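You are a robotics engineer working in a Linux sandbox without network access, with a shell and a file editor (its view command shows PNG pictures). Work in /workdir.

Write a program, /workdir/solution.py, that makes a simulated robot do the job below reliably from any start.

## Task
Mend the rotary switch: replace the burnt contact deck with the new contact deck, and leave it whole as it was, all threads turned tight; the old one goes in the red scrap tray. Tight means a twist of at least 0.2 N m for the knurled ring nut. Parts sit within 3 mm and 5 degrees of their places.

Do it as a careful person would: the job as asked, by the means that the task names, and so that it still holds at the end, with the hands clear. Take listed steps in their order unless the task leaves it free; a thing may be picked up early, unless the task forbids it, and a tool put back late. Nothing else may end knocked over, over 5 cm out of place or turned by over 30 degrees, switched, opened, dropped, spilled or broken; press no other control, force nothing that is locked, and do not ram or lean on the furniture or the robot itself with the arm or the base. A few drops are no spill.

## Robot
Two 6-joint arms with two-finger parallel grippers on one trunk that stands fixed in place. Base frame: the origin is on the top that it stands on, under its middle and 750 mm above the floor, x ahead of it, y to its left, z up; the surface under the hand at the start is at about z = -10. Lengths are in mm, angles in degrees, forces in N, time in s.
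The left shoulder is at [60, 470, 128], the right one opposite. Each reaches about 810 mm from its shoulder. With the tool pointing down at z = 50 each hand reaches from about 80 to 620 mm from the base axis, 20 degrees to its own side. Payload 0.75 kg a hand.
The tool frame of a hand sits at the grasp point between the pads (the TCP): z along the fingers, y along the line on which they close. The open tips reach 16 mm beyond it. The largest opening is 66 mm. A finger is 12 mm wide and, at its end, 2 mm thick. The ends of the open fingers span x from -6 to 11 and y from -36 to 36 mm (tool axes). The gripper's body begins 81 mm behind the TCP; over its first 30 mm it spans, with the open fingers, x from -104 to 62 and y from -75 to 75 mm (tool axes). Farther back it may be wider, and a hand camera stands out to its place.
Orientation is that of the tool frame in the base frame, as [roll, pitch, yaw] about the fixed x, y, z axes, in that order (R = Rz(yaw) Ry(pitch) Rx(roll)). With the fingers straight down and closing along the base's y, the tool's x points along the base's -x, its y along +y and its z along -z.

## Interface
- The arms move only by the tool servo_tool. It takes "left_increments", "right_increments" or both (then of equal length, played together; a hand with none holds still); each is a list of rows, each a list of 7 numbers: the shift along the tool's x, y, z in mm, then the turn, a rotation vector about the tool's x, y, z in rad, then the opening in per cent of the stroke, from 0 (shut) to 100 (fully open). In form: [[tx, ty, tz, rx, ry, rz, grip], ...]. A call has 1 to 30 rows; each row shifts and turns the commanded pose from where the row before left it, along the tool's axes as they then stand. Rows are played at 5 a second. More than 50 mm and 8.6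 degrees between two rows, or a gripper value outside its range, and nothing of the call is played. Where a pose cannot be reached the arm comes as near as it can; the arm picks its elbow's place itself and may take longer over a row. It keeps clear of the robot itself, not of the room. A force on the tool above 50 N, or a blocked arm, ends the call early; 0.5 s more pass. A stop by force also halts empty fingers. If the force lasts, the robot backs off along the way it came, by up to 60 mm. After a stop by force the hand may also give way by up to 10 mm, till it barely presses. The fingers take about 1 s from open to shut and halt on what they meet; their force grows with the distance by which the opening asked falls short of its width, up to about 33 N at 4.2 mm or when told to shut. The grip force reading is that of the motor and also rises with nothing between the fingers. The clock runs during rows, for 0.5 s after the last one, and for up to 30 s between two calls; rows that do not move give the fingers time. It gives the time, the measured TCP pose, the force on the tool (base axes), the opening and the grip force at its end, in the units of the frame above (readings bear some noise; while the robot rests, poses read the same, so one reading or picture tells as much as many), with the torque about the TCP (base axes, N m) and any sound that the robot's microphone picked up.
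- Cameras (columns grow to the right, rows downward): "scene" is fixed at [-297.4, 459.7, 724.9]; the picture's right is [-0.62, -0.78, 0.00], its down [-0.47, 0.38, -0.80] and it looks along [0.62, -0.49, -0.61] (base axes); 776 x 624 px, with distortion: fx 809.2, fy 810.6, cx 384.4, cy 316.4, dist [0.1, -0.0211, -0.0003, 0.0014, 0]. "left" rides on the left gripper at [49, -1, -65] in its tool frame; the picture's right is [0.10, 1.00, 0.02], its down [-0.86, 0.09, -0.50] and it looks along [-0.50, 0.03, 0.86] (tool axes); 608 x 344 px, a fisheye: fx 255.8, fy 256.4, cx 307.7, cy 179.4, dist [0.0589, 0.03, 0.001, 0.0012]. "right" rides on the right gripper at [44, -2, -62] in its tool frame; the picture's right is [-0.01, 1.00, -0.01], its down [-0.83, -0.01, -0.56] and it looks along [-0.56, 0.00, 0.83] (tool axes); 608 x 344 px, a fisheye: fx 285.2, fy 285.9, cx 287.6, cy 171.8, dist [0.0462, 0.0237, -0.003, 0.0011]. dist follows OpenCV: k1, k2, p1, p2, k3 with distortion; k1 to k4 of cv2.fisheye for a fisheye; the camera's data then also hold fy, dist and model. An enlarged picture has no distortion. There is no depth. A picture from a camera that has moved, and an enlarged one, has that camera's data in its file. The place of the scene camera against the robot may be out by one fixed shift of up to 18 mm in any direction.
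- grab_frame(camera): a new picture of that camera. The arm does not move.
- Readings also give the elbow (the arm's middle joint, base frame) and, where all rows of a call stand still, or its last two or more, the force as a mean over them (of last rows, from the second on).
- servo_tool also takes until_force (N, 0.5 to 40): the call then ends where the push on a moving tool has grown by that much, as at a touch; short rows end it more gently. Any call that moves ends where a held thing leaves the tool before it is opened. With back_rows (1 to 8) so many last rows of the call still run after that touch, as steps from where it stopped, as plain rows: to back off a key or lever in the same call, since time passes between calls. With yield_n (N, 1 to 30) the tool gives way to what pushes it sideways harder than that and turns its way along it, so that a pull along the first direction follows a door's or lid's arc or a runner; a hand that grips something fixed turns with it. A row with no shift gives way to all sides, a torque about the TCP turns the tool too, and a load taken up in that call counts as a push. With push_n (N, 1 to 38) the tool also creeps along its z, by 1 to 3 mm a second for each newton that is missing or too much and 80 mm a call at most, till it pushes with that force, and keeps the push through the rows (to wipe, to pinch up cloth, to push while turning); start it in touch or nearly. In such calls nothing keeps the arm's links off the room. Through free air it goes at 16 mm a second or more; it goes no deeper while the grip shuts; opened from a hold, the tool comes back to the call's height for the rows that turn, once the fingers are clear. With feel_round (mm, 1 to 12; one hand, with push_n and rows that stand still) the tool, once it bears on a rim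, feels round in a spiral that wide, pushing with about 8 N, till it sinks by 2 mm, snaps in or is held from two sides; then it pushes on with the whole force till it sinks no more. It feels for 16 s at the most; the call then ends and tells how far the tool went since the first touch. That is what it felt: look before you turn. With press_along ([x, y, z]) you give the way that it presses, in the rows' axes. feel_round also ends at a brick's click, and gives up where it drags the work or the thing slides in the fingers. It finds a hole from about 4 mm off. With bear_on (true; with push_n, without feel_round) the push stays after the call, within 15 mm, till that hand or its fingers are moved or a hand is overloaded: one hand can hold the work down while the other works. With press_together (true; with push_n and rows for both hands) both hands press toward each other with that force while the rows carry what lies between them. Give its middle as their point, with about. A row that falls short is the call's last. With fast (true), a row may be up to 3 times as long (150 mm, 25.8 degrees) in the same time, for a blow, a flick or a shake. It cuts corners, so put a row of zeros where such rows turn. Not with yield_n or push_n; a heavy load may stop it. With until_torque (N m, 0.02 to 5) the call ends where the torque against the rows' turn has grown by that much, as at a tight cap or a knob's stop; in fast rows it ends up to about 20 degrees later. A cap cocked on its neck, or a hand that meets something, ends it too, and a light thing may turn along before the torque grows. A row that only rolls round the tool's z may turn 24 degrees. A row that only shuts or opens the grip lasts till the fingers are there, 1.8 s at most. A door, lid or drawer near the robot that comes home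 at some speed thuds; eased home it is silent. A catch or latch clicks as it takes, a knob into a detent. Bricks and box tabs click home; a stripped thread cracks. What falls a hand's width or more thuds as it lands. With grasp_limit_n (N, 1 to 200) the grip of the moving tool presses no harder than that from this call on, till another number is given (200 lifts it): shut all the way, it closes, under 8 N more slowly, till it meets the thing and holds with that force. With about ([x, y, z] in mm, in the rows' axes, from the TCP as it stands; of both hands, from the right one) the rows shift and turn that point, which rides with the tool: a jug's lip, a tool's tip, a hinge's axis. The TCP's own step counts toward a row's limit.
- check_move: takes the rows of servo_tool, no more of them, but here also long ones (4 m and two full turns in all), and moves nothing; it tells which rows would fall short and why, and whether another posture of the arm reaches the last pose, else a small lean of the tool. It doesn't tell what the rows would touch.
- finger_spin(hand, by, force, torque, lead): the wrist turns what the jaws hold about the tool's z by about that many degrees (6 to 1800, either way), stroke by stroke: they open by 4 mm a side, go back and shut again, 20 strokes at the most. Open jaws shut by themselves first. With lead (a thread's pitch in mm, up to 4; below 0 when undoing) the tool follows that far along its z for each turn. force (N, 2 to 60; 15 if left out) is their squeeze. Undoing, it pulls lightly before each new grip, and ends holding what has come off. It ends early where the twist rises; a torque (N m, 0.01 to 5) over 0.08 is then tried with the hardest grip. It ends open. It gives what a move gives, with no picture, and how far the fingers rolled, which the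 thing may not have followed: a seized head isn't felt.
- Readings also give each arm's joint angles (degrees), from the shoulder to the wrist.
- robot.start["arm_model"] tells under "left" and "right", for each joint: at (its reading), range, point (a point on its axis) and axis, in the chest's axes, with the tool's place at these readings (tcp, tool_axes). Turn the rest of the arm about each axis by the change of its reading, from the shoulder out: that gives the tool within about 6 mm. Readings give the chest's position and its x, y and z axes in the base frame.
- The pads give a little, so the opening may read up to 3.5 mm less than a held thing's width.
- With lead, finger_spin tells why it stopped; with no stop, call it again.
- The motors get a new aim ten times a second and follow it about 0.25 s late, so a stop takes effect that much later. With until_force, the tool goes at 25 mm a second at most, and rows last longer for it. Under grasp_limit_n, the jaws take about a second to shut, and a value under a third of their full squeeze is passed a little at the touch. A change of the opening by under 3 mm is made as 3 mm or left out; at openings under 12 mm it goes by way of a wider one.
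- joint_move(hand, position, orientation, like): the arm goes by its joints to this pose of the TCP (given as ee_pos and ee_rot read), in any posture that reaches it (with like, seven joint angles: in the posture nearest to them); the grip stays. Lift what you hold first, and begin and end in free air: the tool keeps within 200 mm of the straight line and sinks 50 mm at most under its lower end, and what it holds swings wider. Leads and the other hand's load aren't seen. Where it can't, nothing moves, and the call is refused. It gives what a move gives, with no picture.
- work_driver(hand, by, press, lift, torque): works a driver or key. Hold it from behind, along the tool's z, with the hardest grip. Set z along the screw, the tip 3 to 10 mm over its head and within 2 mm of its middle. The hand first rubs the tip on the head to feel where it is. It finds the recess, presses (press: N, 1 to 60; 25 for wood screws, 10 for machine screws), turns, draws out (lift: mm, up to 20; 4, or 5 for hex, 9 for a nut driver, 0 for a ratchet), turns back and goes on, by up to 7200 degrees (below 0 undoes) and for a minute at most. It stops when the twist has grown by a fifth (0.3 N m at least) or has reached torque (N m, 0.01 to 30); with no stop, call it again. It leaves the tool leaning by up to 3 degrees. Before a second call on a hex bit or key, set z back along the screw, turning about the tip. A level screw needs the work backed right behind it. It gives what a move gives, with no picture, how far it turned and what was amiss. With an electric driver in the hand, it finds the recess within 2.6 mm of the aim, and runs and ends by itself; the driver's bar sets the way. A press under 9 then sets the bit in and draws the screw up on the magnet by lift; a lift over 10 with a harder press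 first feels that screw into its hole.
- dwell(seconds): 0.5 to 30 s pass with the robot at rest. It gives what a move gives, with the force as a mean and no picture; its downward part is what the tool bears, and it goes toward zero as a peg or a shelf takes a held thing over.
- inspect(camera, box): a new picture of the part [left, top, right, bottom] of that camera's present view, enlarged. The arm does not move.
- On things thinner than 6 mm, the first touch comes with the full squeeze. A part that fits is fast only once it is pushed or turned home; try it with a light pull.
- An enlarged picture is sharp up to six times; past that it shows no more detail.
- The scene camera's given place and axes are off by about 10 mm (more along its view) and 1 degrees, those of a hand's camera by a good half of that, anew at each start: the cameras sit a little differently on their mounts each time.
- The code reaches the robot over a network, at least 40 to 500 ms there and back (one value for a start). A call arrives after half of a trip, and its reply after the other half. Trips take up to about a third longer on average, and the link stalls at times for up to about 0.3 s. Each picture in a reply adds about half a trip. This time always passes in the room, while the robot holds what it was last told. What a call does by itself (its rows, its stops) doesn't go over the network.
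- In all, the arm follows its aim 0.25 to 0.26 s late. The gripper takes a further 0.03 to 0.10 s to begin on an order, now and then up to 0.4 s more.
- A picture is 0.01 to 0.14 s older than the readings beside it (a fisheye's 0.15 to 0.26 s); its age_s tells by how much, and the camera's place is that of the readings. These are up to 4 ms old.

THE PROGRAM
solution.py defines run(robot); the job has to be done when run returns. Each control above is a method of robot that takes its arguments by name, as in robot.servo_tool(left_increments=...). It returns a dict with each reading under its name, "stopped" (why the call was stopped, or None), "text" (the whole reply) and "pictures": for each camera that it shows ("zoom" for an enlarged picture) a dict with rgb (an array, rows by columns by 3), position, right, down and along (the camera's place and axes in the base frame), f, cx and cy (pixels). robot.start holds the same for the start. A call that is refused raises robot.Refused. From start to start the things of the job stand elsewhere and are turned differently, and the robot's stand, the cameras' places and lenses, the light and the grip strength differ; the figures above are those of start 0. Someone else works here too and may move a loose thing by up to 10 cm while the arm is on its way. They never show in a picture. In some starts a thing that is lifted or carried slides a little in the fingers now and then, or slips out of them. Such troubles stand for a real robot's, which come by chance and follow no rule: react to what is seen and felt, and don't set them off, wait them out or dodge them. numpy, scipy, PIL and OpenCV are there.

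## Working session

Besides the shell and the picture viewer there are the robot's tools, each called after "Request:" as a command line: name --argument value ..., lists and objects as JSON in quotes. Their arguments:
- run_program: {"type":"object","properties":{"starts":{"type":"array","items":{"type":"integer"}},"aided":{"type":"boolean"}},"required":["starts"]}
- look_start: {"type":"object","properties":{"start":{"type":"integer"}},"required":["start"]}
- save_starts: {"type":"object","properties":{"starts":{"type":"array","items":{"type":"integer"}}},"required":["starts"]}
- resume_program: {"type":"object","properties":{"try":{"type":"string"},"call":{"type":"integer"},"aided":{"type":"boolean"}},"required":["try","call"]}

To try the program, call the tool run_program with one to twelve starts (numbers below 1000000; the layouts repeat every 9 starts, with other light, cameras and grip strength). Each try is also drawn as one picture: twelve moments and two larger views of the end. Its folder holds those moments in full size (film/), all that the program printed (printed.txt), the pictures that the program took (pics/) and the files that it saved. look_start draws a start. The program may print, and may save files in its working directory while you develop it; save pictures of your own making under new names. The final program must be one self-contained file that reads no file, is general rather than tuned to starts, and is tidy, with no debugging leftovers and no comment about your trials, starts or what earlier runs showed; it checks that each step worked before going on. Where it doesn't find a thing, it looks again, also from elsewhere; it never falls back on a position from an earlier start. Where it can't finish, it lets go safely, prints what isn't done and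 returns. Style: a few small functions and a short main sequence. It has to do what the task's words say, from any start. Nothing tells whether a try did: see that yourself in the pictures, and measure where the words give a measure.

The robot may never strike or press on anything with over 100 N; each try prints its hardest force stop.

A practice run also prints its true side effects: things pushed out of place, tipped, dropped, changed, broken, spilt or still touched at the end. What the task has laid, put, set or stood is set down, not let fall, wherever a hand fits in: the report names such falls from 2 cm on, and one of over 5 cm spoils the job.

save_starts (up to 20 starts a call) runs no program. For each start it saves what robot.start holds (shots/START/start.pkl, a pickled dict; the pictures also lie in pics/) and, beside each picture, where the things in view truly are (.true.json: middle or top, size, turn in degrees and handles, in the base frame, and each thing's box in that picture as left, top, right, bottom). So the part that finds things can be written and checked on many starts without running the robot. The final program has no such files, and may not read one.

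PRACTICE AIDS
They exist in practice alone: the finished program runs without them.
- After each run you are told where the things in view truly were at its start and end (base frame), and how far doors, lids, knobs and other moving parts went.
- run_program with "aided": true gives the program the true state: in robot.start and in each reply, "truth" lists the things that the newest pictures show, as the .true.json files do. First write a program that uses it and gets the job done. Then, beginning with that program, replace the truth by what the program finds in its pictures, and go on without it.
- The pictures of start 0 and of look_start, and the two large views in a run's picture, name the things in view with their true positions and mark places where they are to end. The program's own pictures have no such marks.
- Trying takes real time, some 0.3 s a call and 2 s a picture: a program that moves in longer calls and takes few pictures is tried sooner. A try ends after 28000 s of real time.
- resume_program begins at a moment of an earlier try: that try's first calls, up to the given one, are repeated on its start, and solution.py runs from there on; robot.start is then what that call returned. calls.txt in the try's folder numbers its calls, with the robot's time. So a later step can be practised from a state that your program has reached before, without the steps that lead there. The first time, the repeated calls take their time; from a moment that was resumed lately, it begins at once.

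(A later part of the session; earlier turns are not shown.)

View /tmp/a.png

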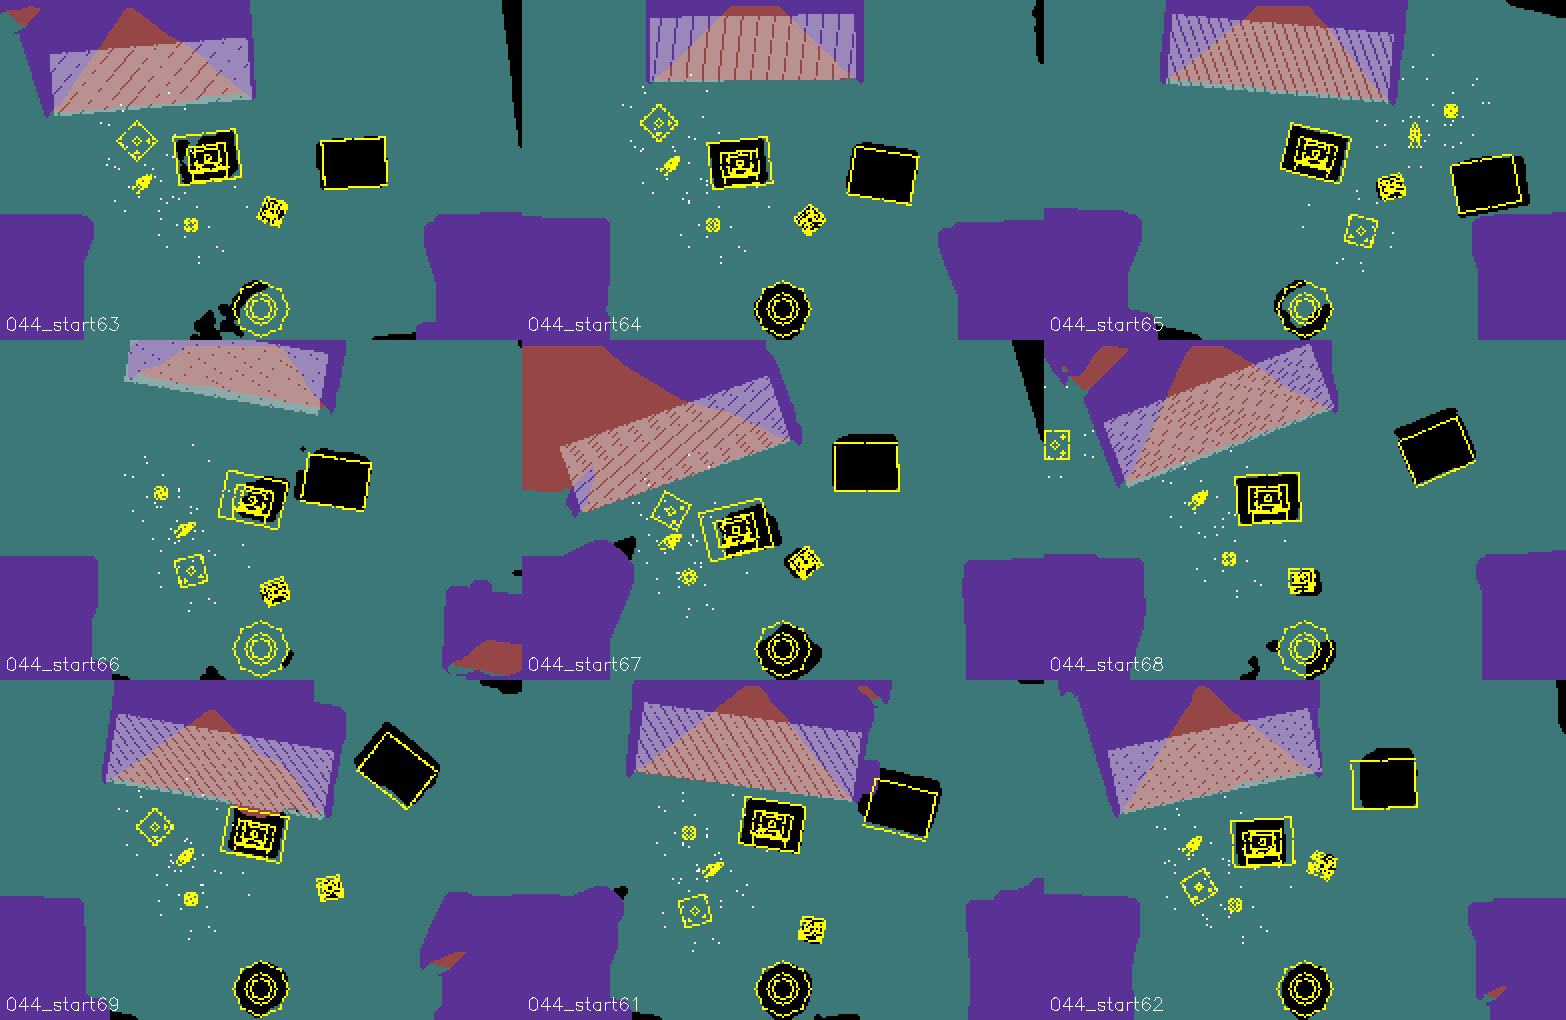

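```bash
cd /workdir && wc -l src/*.py && cat src/h_handling.py
```

```text
   65 src/a_geometry.py
  238 src/b_vision.py
  111 src/c_parts.py
   59 src/d_search.py
   63 src/devtools.py
  268 src/e_arm.py
  150 src/f_bench.py
  231 src/g_finding.py
  188 src/h_handling.py
  243 src/i_job.py
 1616 total
from g_finding import *


# ---------------------------------------------------------------- choosing grasps and places

LEANS = (0, 20, 45, 62, 90, 118, 135, 160, 180, -20, -45, -62, -90, -118, -135, -160)
Grasp = namedtuple("Grasp", "cost arm pose")  # the tool's pose is given in the part's frame


def cheapest(grasps):
    return min(grasps, key=lambda grasp: grasp.cost)


def fitting_grasp(bench, arm, part, place):
    """The best grasp with which this arm could take a part from this place and fit it."""
    grasps = []
    for yaw in part.yaws:
        roll = abs(arm.roll_at(bench.switch @ part.grasp(yaw)))
        for T in (spin(turn) @ part.grasp(yaw) for turn in range(0, 360, max(part.period, 30))):
            cost = bench.strain(arm, place @ T, part, place) + max(0, roll - 168) + roll / 400 + max(0, tilt_of(place) - 8)
            grasps.append(Grasp(cost, arm, T))
    return cheapest(grasps)


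def rest_for(part, grasp):
    """The most upright way to lie in which a part can be set down out of this grasp."""
    return min(part.rests, key=lambda rest: max(tilt_of(rest @ grasp @ DOWN), 68))


def shifting_grasp(bench, part, place):
    """The best grasp of either arm, from any side, for moving a part from this place and getting it more upright."""
    grasps = [fitting_grasp(bench, arm, part, place) for arm in bench.arms]
    pinch = (0, 0, part.core) - 3 * place[2, :3]
    for yaw in range(0, 360, 30 if part is bench.nut else 90):
        for lean in (0, 180) if part in bench.stack else LEANS:
            T = hanging(pinch, yaw, lean) @ inv(TIP)
            if tilt_of(place @ T @ DOWN) < 52:
                rest = rest_for(part, T)
                cost = 1 + tilt_of(rest) / 15 + sum((tilt_of(P @ T @ DOWN) / 50) ** 2 for P in (place, rest))
                grasps += [Grasp(cost + bench.strain(arm, place @ T, part, place), arm, T) for arm in bench.arms]
    return cheapest(grasps)


def roomy_spots(bench, part, arms):
    """Spots on the bare table, the best first: clear of other things, near the switch and in reach of just these arms."""
    free = bench.bare.copy()
    free[cells(bench.obstacles(part))] = False
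    if bench.tray.place is None:
        free &= norm(GRID - bench.tray.lost_at, axis=-1) > 130
    merit = np.minimum(distances(free), 72) - 0.03 * norm(GRID - bench.switch[:3, 3], axis=-1) - np.maximum(0, 150 - GRID[..., 0])
    for arm in bench.arms:
        stretch = norm((GRID - arm.shoulder)[..., :2], axis=-1)
        merit -= np.interp(stretch, *(((0, 290, 380, 530, 1000), (600, 0, 0, 10, 950)) if arm in arms else ((560, 620), (8, 0))))
    return GRID[::3, ::3].reshape(-1, 3)[np.argsort(-merit[::3, ::3], axis=None)]


def free_spot(bench, arm, taker):
    """A pose on the bare table where the arm can set its load down, and from which the taker can go on with it."""
    part, grasp = arm.load, inv(arm.grip)
    x, _, z = (rest_for(part, grasp) @ grasp)[2, :3]
    turn = hanging((0, 0, 0), 0, np.clip(np.degrees(np.arctan2(x, -z)), -45, 45)) @ arm.grip
    lying = part.shape.grounded(pose(turn=turn[:3, :3]) @ pose(-part.shape.middle))

    def cost(T):
        next_grasp = fitting_grasp(bench, taker, part, T) if tilt_of(T) < 8 else shifting_grasp(bench, part, T)
        return bench.strain(arm, T @ grasp, part, T) + next_grasp.cost + abs(wrap(heading(T @ grasp) - heading(arm.tool))) / 150

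    spots = roomy_spots(bench, part, (arm, taker))
    places = [(rank, pose(spots[rank ** 2]) @ spin(yaw) @ lying) for rank in range(14) for yaw in range(0, 360, 15)]
    return min(places, key=lambda pair: 0.15 * pair[0] + cost(pair[1]))[1]


# ---------------------------------------------------------------- picking up and putting down

def check_hold(bench, arm):
    """Look how the held part lies between the fingers."""
    part, picture = arm.load, arm.look()
    picture.fingers = [(finger_shape(arm.width, -45, apply(arm.grip, part.shape.corners)[:, 2].min()), arm.tool)]
    axes = np.abs(arm.grip[:3, :3].T)
    doubt = np.r_[axes @ (3, 1, 3), axes @ ((0.7, 1, 0.01) if part is bench.nut else (1, 2, 1.5))]
    guesses = [arm.tool @ shift(x, 0, z) @ arm.grip for x in (0, -3, 3) for z in (0, -2, 3, 6)]
    below = bench.scene(part)
    share, T = best(fit(picture, part.shape, T, doubt, below) for T in guesses)
    log('  held', part.name, share, 'moved', twist(inv(arm.tool @ arm.grip) @ T), 'in tool', (inv(arm.tool) @ T)[:3, 3], 'w', arm.width)
    if share > 0.35:
        arm.grip = inv(arm.tool) @ T


def bite(part, grip):
    """How far a part reaches in between the fingers."""
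    return TIP[2, 3] - apply(grip, part.outline)[:, 2].min()


def hover(bench, part, grasp):
    """Bring the open hand just short of a grasp, looking until the part is seen to lie still before it."""
    arm, depth = grasp.arm, bite(part, inv(grasp.pose))
    retire(bench, bench.other(arm))
    arm.open_to(span_of(part, inv(grasp.pose)) + 2 * GAPE)
    travel(bench, arm, part.place @ grasp.pose @ shift(z=-depth - 36))
    for _ in range(5):
        look_at(bench, arm, part)
        if bench.strain(arm, part.place @ grasp.pose, part, part.place) > grasp.cost + 8:
            raise Setback(f"the {part.name} calls for another grasp")
        short = part.place @ grasp.pose @ shift(z=-depth - 13)
        if norm(twist(inv(arm.tool) @ short)) < 7:
            return arm.reach(short @ shift(z=5), 1.5)
        travel(bench, arm, short)
        arm.reach(short, 3)
    raise Setback(f"the hand doesn't get over the {part.name}")


def close_on(bench, part, grasp):
    """Lower the fingers round a part, by feel where they come near what it lies on, and grip it."""
    arm, goal, span = grasp.arm, part.place @ grasp.pose, span_of(part, inv(grasp.pose))
    gap = apply(goal @ TIP, [(-5, 0, 0), (5, 0, 0)])[:, 2].min() - apply(part.place, part.outline)[:, 2].min()
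    by_feel = 10 if grasp.cost > 1.5 else 2.5 if gap < 2.5 else 0
    arm.open_to(span + GAPE)
    arm.reach(shift(z=by_feel) @ goal, 1.2)
    if by_feel:
        arm.creep(goal[2, 3] - (3 if gap < 1 and part not in bench.stack else -0.5), 3)
    arm.open_to(0)
    log('  gripped', arm.width, span, twist(inv(arm.tool) @ goal))
    if not arm.spans(span):
        raise Setback(f"the fingers missed the {part.name}")
    x, _, z = (inv(arm.tool) @ goal)[:3, 3]
    arm.load, arm.grip, arm.span, part.place = part, shift(x, 0, z) @ inv(grasp.pose), span, None


def pick(bench, part, grasp):
    """Grip a part, on the table or on the spindle, lift it clear and see how it is held."""
    arm = grasp.arm
    log('pick', arm.side, part.name, heading(grasp.pose), tilt_of(grasp.pose @ DOWN), grasp.cost, twist(part.place))
    if grasp.cost > 40:
        raise Trouble(f"no hand can get at the {part.name}")
    hover(bench, part, grasp)
    close_on(bench, part, grasp)
    if part in bench.stack:
        draw_off(bench, arm, part)
    else:
        arm.glide(shift(z=20) @ arm.tool)
    check_hold(bench, arm)


def draw_off(bench, arm, part):
    """Pull the gripped part straight up until it is off the spindle."""
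    if not arm.creep(arm.tool[2, 3] + 8, 32 if part is bench.knob else 15):
        arm.glide(arm.tool, free=False)
        let_go(arm)
        raise Setback(f"the {part.name} doesn't come off")
    arm.rise(bench.knob.entry - apply(bench.stack.pop(part), part.outline)[:, 2].min())


def let_go(arm):
    """Open the fingers and draw them back."""
    part, arm.load = arm.load, None
    part.place, part.fallen = arm.tool @ arm.grip, False
    arm.open_to(arm.span + GAPE)
    arm.glide(shift(z=26 + bite(part, arm.grip)) @ arm.tool, free=False)


def put_down(bench, arm, T):
    """Lower the held part at T until it touches, and let go."""
    log('put_down', arm.side, arm.load.name, twist(T), tilt_of(T))
    travel(bench, arm, shift(z=26) @ T @ inv(arm.grip))
    check_hold(bench, arm)
    arm.reach(shift(z=16) @ T @ inv(arm.grip), 4)
    arm.creep((T @ inv(arm.grip))[2, 3] - 14, 4)
    log('  touched at', twist(inv(T) @ arm.tool @ arm.grip))
    if (arm.tool @ arm.grip - T)[2, 3] > 11:
        bench.bare &= norm(GRID - T[:3, 3], axis=-1) > 30
        raise Setback(f"something lies under the {arm.load.name}")
    let_go(arm)


def set_aside(bench, arm, taker):
    put_down(bench, arm, free_spot(bench, arm, taker))


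def make_ready(bench, arm, part):
    """A grasp with which the arm can fit a part. While it lies awkwardly or out of reach, either arm shifts it first."""
    import devtools; devtools.misplace(bench, part)  # DEV
    for _ in range(4):
        fitting, shifting = fitting_grasp(bench, arm, part, part.place), shifting_grasp(bench, part, part.place)
        if fitting.cost < shifting.cost + 2.5:
            return fitting
        pick(bench, part, shifting)
        set_aside(bench, shifting.arm, arm)
    raise Setback(f"the {part.name} doesn't come to lie right")
```

```bash
cd /workdir && cat src/f_bench.py && cat src/i_job.py
```

```text
from e_arm import *


# ---------------------------------------------------------------- what stands where

class Thing:
    """A loose thing. Its underside is at seat when it is home on the spindle, and first meets the spindle at entry.

    To be fitted, it is gripped from above, the hand at one of the yaws and the fingertips hold mm over its underside.
    Any other grip goes for its core, so high up its axis. The rests are the turns with which it may lie on the table.
    Turned by the first of its periods it is as before, and by the second its outline is.
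    """

    def __init__(self, name, solids, seat=0.0, entry=0.0, hold=0.0, core=0.0, rests=(), yaws=(0, 180), periods=(360, 180)):
        self.name, self.solids, self.seat, self.entry, self.hold, self.core = name, solids, seat, entry, hold, core
        self.rests = [pose(turn=turn) for turn in ((0, 0, 0), *rests)]
        self.yaws, (self.period, self.outline_period) = yaws, periods
        self.place, self.lost_at, self.fallen = None, None, False
        self.resize(1)

    def resize(self, factor):
        self.solids = placed(self.solids, np.diag([factor, factor, factor, 1]))
        self.shape = Shape(self.solids)
        self.outline, self.seat, self.entry = self.shape.outline(), self.seat * factor, self.entry * factor

    def grasp(self, yaw):
        """The tool's pose in the thing's frame, for fitting it."""
        return hanging((0, 0, self.hold), yaw) @ inv(TIP)

    def lying(self, spot, prop=0):
        """Poses in which it may lie with its middle over this spot: on any face, or on a broad one and propped up."""
        rests = self.rests if not prop else [pose(turn=spin(way)[:3, 0] * prop) @ rest for way in range(0, 360, 90)
                                             for rest in (self.rests[0], self.rests[-1])]
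        return [pose(spot) @ self.shape.grounded(spin(yaw) @ rest @ pose(-self.shape.middle))
                for rest in rests for yaw in range(0, 360 if tilt_of(rest) else self.period, 24)]


def span_of(part, grip):
    """A part's width between the fingers."""
    _, y, z = apply(grip, part.outline).T
    return np.ptp(y[z < max(TIP[2, 3], z.min() + 5)])


class Bench:
    """The arms and all that is known of the table, whose top is at z = 0."""

    def __init__(self, robot):
        self.arms = [Arm(robot, "left"), Arm(robot, "right")]
        self.body, self.tray = Thing("switch", body_solids()), Thing("scrap tray", tray_solids(), periods=(180, 180))
        self.burnt = Thing("burnt deck", burnt_solids(), 48.63, 82.4, 3.5, 7.4, SLAB_RESTS)
        self.deck = Thing("new deck", deck_solids(), 48.63, 82.4, 3.5, 7.4, SLAB_RESTS)
        self.plate = Thing("scale plate", plate_solids(), 63.6, 82.4, 0, 4, SLAB_RESTS, periods=(360, 90))
        self.nut = Thing("ring nut", nut_solids(), 72.2, 82.4, 0, 5.3, NUT_RESTS, (90,), (1, 1))
        self.knob = Thing("knob", knob_solids(), 82.82, 94.2, 17.5, 20, KNOB_RESTS, (90, 270), (360, 360))
        self.things = [self.tray, self.burnt, self.deck, self.plate, self.nut, self.knob]
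        self.stack = dict.fromkeys((self.burnt, self.plate, self.nut, self.knob))  # poses on the switch, from the bottom up
        self.switch, self.scale, self.worker = pose(), 1.0, None
        self.post = Shape(post_solids()).outline()
        self.map_table(np.ones(GRID.shape[:2], bool))
        self.resize(1.03)

    def resize(self, factor):
        self.scale *= factor
        for thing in (self.body, *self.things[1:]):
            thing.resize(factor)
        self.stack = {part: shift(z=part.seat) for part in self.stack}

    def switch_shape(self, without=None):
        """The switch with the parts that are on it now."""
        parts = [placed(part.solids, T) for part, T in self.stack.items() if part is not without]
        return Shape(sum(parts, self.body.solids))

    def other(self, arm):
        return self.arms[arm is self.arms[0]]

    def map_table(self, bare):
        """Note where the table is bare, and how far each cell lies inside what is large: such a thing leans back at its front."""
        _, patches = cv2.connectedComponents(cv2.medianBlur(bare.astype(np.uint8), 3))
        self.bare = (patches > 0) & (np.bincount(patches.ravel())[patches] > 400)
        spread = np.where(norm(GRID - self.switch[:3, 3], axis=-1) < 100, 70, 105)
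        large = ~self.bare & (distances(distances(~self.bare) < 70) < spread)
        self.beyond = distances(large) - distances(~large)
        front = np.gradient(cv2.GaussianBlur(self.beyond, (0, 0), 2), CELL, axis=0) > 0.7
        self.flank = ~front * np.maximum(0, self.beyond + 20)

    def lying(self, without):
        return [thing for thing in self.things if thing.place is not None and thing not in (without, *self.stack)]

    def scene(self, without):
        """The shapes and poses of the switch and of what lies on the table."""
        return [(self.switch_shape(without), self.switch), *((thing.shape, thing.place) for thing in self.lying(without))]

    def obstacles(self, without):
        """Points on the robot's post, the switch and what lies on the table."""
        fitted = [self.body.outline, *(apply(T, part.outline) for part, T in self.stack.items())]
        return np.concatenate([self.post, *(apply(thing.place, thing.outline) for thing in self.lying(without)),
                               *(apply(self.switch, points) for points in fitted if without not in self.stack)])

    def strain(self, arm, T, part, place):
        """How ill it suits an arm to hold a part at this place with the tool at T: 1 at most where it is in reach and clear."""
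        corners, floor = apply(T, HAND_CORNERS), apply(place, part.outline)[:, 2].min()
        depth = max(intrusion(apply(inv(T), self.obstacles(part)), span_of(part, inv(T) @ place) + GAPE),
                    (self.beyond[cells(corners)] - corners[:, 2] / 2).max(),
                    floor - corners[:, 2].min(), corners[:, 0].max() - FAR)
        return np.interp(depth, (-10, 0, 500), (0, 0.4, 1000)) + self.flank[cells(corners)].max() / 10 + arm.contortion(T)


# ---------------------------------------------------------------- moving about

SCANS = ((-15, 25, 65, 105), (150, 85, 45, 5, -50, -100))  # yaws of the hands for a first look round, and for a second


def cruise_to(bench, arm, T):
    """A long move to T, bent round the front of what is large."""
    way = np.array(arm.line(arm.tool, T, 10))
    depths = bench.beyond[cells(way[:, :3, 3])]
    excess = depths - max(depths[0], depths[-1], -50)
    if excess.max() > 15:
        arm.go(shift(x=-excess.max()) @ way[excess.argmax()])
    arm.go(T)


def travel(bench, arm, T):
    """Move over everything on the table to T, with the tool hanging on the way."""
    hang = apply(arm.grip, arm.load.outline)[:, 2].max() if arm.load else 0
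    cruise = max(114 * bench.scale + max(hang, 38), T[2, 3])
    if norm((T - arm.tool)[:2, 3]) > 12 or abs(arm.roll_at(T) - arm.roll_at(arm.tool)) > 20:
        if arm.tool[2, 3] < cruise - 5 or tilt_of(arm.tool @ DOWN) > 10:
            arm.glide(hanging((*arm.tool[:2, 3], cruise), heading(arm.tool)), 15)
        cruise_to(bench, arm, hanging((*T[:2, 3], cruise), heading(T)))
    arm.glide(T, 15)


def home(arm, yaw=20):
    return hanging((250, 270 * arm.sign, 215), -yaw * arm.sign)


def retire(bench, arm):
    if norm((home(arm) - arm.tool)[:3, 3]) > 30:
        travel(bench, arm, home(arm))


def scan(bench, yaws):
    """Wide pictures all over the table, from hands that turn on the spot."""
    for arm in bench.arms:
        retire(bench, arm)
    for arm in bench.arms:
        for yaw in yaws:
            arm.go(home(arm, yaw))
            yield arm, arm.look(wide=True)
from h_handling import *


# ---------------------------------------------------------------- work on the spindle

THREAD = 6.0  # how far above its seat the nut leaves the thread


def is_seated(bench, part, depth, slack):
    """Whether a part is seen to sit straight on the spindle, less than slack mm over this depth; the knob must have snapped."""
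    if part in bench.stack:
        find_on_spindle(bench, part)
    if part not in bench.stack or bench.stack[part][2, 3] > depth + slack or norm(twist(bench.stack[part])[3:]) > 4.5:
        return False
    bench.stack[part] = shift(z=depth)
    return part is not bench.knob or "snap" in bench.worker.sound


def sink(bench, arm, aim, depth):
    """Lower the held part, wiggling it towards the aim where it meets a rim; tells whether it got down to this depth."""
    for wiggles_left in (3, 2, 1, 0):
        arm.creep(depth + inv(arm.grip)[2, 3] - 6, 6)
        x, y, z = (inv(bench.switch) @ arm.tool @ arm.grip)[:3, 3]
        log('  down', twist(inv(bench.switch) @ arm.tool @ arm.grip), depth, arm.force)
        if z < depth + 3 or np.hypot(x, y) > 3.5:
            return np.hypot(x, y) <= 3.5
        if wiggles_left:
            arm.wiggle(bench.switch[:3, :2] @ (aim - (x, y)) * 1.8)
    return False


def lower_onto(bench, arm, depth):
    """Feel the held part down the spindle to this depth, trying round about the axis where it doesn't go."""
    part = arm.load
    travel(bench, arm, bench.switch @ shift(z=bench.knob.entry + 14) @ inv(arm.grip))
    for attempt in range(5):
        aside = spin(137.5 * attempt)[:2, 0] * 0.9 * np.sqrt(attempt)
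        for height in sorted({bench.knob.entry if attempt == 0 else part.entry, part.entry})[::-1]:
            check_hold(bench, arm)
            arm.reach(bench.switch @ shift(*aside, height + 4) @ inv(arm.grip), 0.8)
        log('  try', attempt, aside, twist(inv(bench.switch) @ arm.tool @ arm.grip))
        if sink(bench, arm, aside, depth):
            return
        arm.glide(shift(z=part.entry + 9 - (arm.tool @ arm.grip)[2, 3]) @ arm.tool, free=False)
    raise Setback(f"the {part.name} doesn't go onto the spindle")


def press_home(arm):
    """Push the held knob until it snaps onto the shaft, rocking it between the pushes."""
    for _ in range(3):
        if arm.press(40):
            break
        arm.wiggle((0, 0, 0))
    arm.glide(arm.tool, free=False)


def grip_nut(bench, roll, aside=0.0):
    """Take a new grip on the nut, with the wrist's last joint at this angle."""
    arm, span = bench.worker, span_of(bench.nut, pose())
    arm.open_to(span + GAPE)
    arm.roll(roll - arm.roll_at(arm.command))
    arm.reach(hanging(apply(bench.switch, (0, 0, bench.nut.seat + 19)), yaw_of(arm.tool @ DOWN)) @ shift(x=-aside), 1.2)
    arm.open_to(0)
    if not arm.spans(span):
        raise Setback("the fingers missed the ring nut")


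def unscrew(bench):
    for _ in range(8):
        grip_nut(bench, -155)
        bench.worker.roll(310)
        log('  stroke', bench.worker.torque, bench.worker.width, (inv(bench.switch) @ bench.worker.tool)[:3, 3])
    bench.worker.open_to(bench.worker.width + GAPE)
    find_on_spindle(bench, bench.nut)


def nip_up(bench, running):
    """Turn the nut on in small steps; tells whether its twist got well over the 0.2 N m that is asked."""
    arm = bench.worker
    for aim in (0.36, 0.32, 0.28, 0.25):
        grip_nut(bench, 15, 2)
        twists = []
        while len(twists) < 10:
            arm.roll(-3)
            twists.append(arm.torque - running)
            log('     ramp', arm.torque)
            if twists[-1] > aim:
                log('  tight', arm.torque, running, aim)
                return True
        if max(twists) < 0.1:
            break
    return False


def tighten(bench):
    """Run the nut down until its twist rises over what the wrist's friction reads as; tells whether it came tight."""
    arm, running, tight = bench.worker, [0.06], False
    for _ in range(13):
        grip_nut(bench, 155)
        if arm.roll(-310, 12, until_torque=0.2):
            running.append(arm.torque)
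            log('  stroke', arm.torque, arm.width, (inv(bench.switch) @ arm.tool)[:3, 3])
        elif nip_up(bench, np.median(running)):
            tight = True
            break
    arm.open_to(arm.width + GAPE)
    return tight


# ---------------------------------------------------------------- the steps of the job

def take_off(bench, part):
    arm = bench.worker
    locate(bench, part)
    if part is bench.nut and part in bench.stack:
        view_switch(bench, 90)
        unscrew(bench)
    if part in bench.stack:
        pick(bench, part, fitting_grasp(bench, arm, part, part.place))
        set_aside(bench, arm, arm)
    clear_away(bench, part)


def clear_away(bench, part):
    """See that a part which has fallen doesn't stay on or beside the switch."""
    locate(bench, part)
    if norm((part.place - bench.switch)[:2, 3]) < 85:
        grasp = shifting_grasp(bench, part, part.place)
        pick(bench, part, grasp)
        set_aside(bench, grasp.arm, bench.worker)


def in_tray(bench, part):
    x, y, z = np.abs(apply(inv(bench.tray.place) @ part.place, part.shape.middle))
    return x < 45 and y < 30 and z < 30


def scrap(bench, part):
    tray = bench.tray
    locate(bench, tray)
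    locate(bench, part)
    if in_tray(bench, part) and not (part.fallen and shifting_grasp(bench, part, part.place).cost < 40):
        return
    arm = min(bench.arms, key=lambda arm: norm(tray.place[:3, 3] - arm.shoulder))
    pick(bench, part, make_ready(bench, arm, part))
    over = min((hanging((0, 0, 0), yaw) for yaw in (90, 270)), key=lambda T: abs(arm.roll_at(tray.place @ T)))
    travel(bench, arm, tray.place @ over @ shift(-25, 0, -170))
    look_at(bench, arm, tray)
    put_down(bench, arm, shift(*tray.place[:2, 3], 4) @ spin(yaw_of(tray.place @ over @ arm.grip)))
    travel(bench, arm, tray.place @ over @ shift(0, 0, -150))
    look_at(bench, arm, tray)
    look_at(bench, arm, part)
    if not in_tray(bench, part):
        raise Setback(f"the {part.name} is not in the tray")


def put_on(bench, part, slack=2.6):
    arm, depth = bench.worker, part.seat + THREAD * (part is bench.nut)
    locate(bench, part)
    if is_seated(bench, part, depth, slack):
        return
    clear_away(bench, part)
    grasp = make_ready(bench, arm, part)
    yaw, was = min(part.yaws, key=lambda yaw: abs(wrap(yaw - heading(grasp.pose)))), part.place
    view_switch(bench, yaw)
    pick(bench, part, grasp)
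    if bite(part, arm.grip) < bite(part, inv(grasp.pose)) - 4:
        put_down(bench, arm, was)
        raise Setback(f"the {part.name} has slid in the fingers")
    arm.grip = arm.grip @ spin(heading(grasp.pose) - yaw)
    lower_onto(bench, arm, depth + 4 * (part is bench.knob))
    if part is bench.knob:
        press_home(arm)
        log('  pushed', twist(inv(bench.switch) @ arm.tool @ arm.grip), depth, arm.force)
    bench.stack[part] = shift(z=depth)
    let_go(arm)
    if not is_seated(bench, part, depth, slack):
        raise Setback(f"the {part.name} is not seated")


def screw_on(bench, nut):
    put_on(bench, nut, slack=THREAD)
    if not (tighten(bench) and is_seated(bench, nut, nut.seat, 4)):
        take_off(bench, nut)
        raise Setback("the ring nut doesn't come tight on its seat")


def recover(bench):
    """Get the hands clear and empty after a setback, and note what they have lost."""
    for arm in bench.arms:
        arm.note(arm.robot.dwell(seconds=1))
        if arm.load and (arm.load in bench.stack or not arm.spans(arm.span)):
            log('LOST', arm.load.name, twist(arm.tool))
            arm.load.lost_at, arm.load.fallen, arm.load = arm.tool[:3, 3] * (1, 1, 0), True, None
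        if not arm.load:
            arm.open_to(arm.width + GAPE)
        arm.rise(max(0, 150 - arm.tool[2, 3]))
    for arm in bench.arms:
        if arm.load:
            set_aside(bench, arm, arm)


def stand_down(bench):
    """Set down whatever the hands still hold, and take them out of the way."""
    recover(bench)
    for arm in bench.arms:
        retire(bench, arm)


def persist(bench, step, *parts):
    """Do a step; after a setback, take it up again from how things then stand."""
    reason = None
    for _ in range(10):
        try:
            log('STEP', step.__name__, *[part.name for part in parts])
            import devtools; devtools.save(bench)  # DEV
            if reason:
                recover(bench)
            return step(bench, *parts)
        except Setback as setback:
            log('SETBACK', setback)
            reason = setback
    raise Trouble(reason)


def run(robot):
    import devtools; robot = devtools.Log(robot)  # DEV
    bench = Bench(robot)
    devtools.STATE['bench'] = bench  # DEV
    steps = [(take_off, bench.knob), (take_off, bench.nut), (take_off, bench.plate), (scrap, bench.burnt),
             (put_on, bench.deck), (put_on, bench.plate), (screw_on, bench.nut), (put_on, bench.knob)]
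    try:
        persist(bench, survey)
        while steps:
            persist(bench, *steps[0])
            del steps[0]
    except (Trouble, robot.Refused) as trouble:
        undone = [f"{step.__name__.replace('_', ' ')} the {part.name}" for step, part in steps]
        print(f"Stopped: {trouble}. Still to do: {', '.join(undone)}.")
    try:
        persist(bench, stand_down)
    except (Trouble, robot.Refused) as trouble:
        print(f"The hands are not clear: {trouble}.")
```

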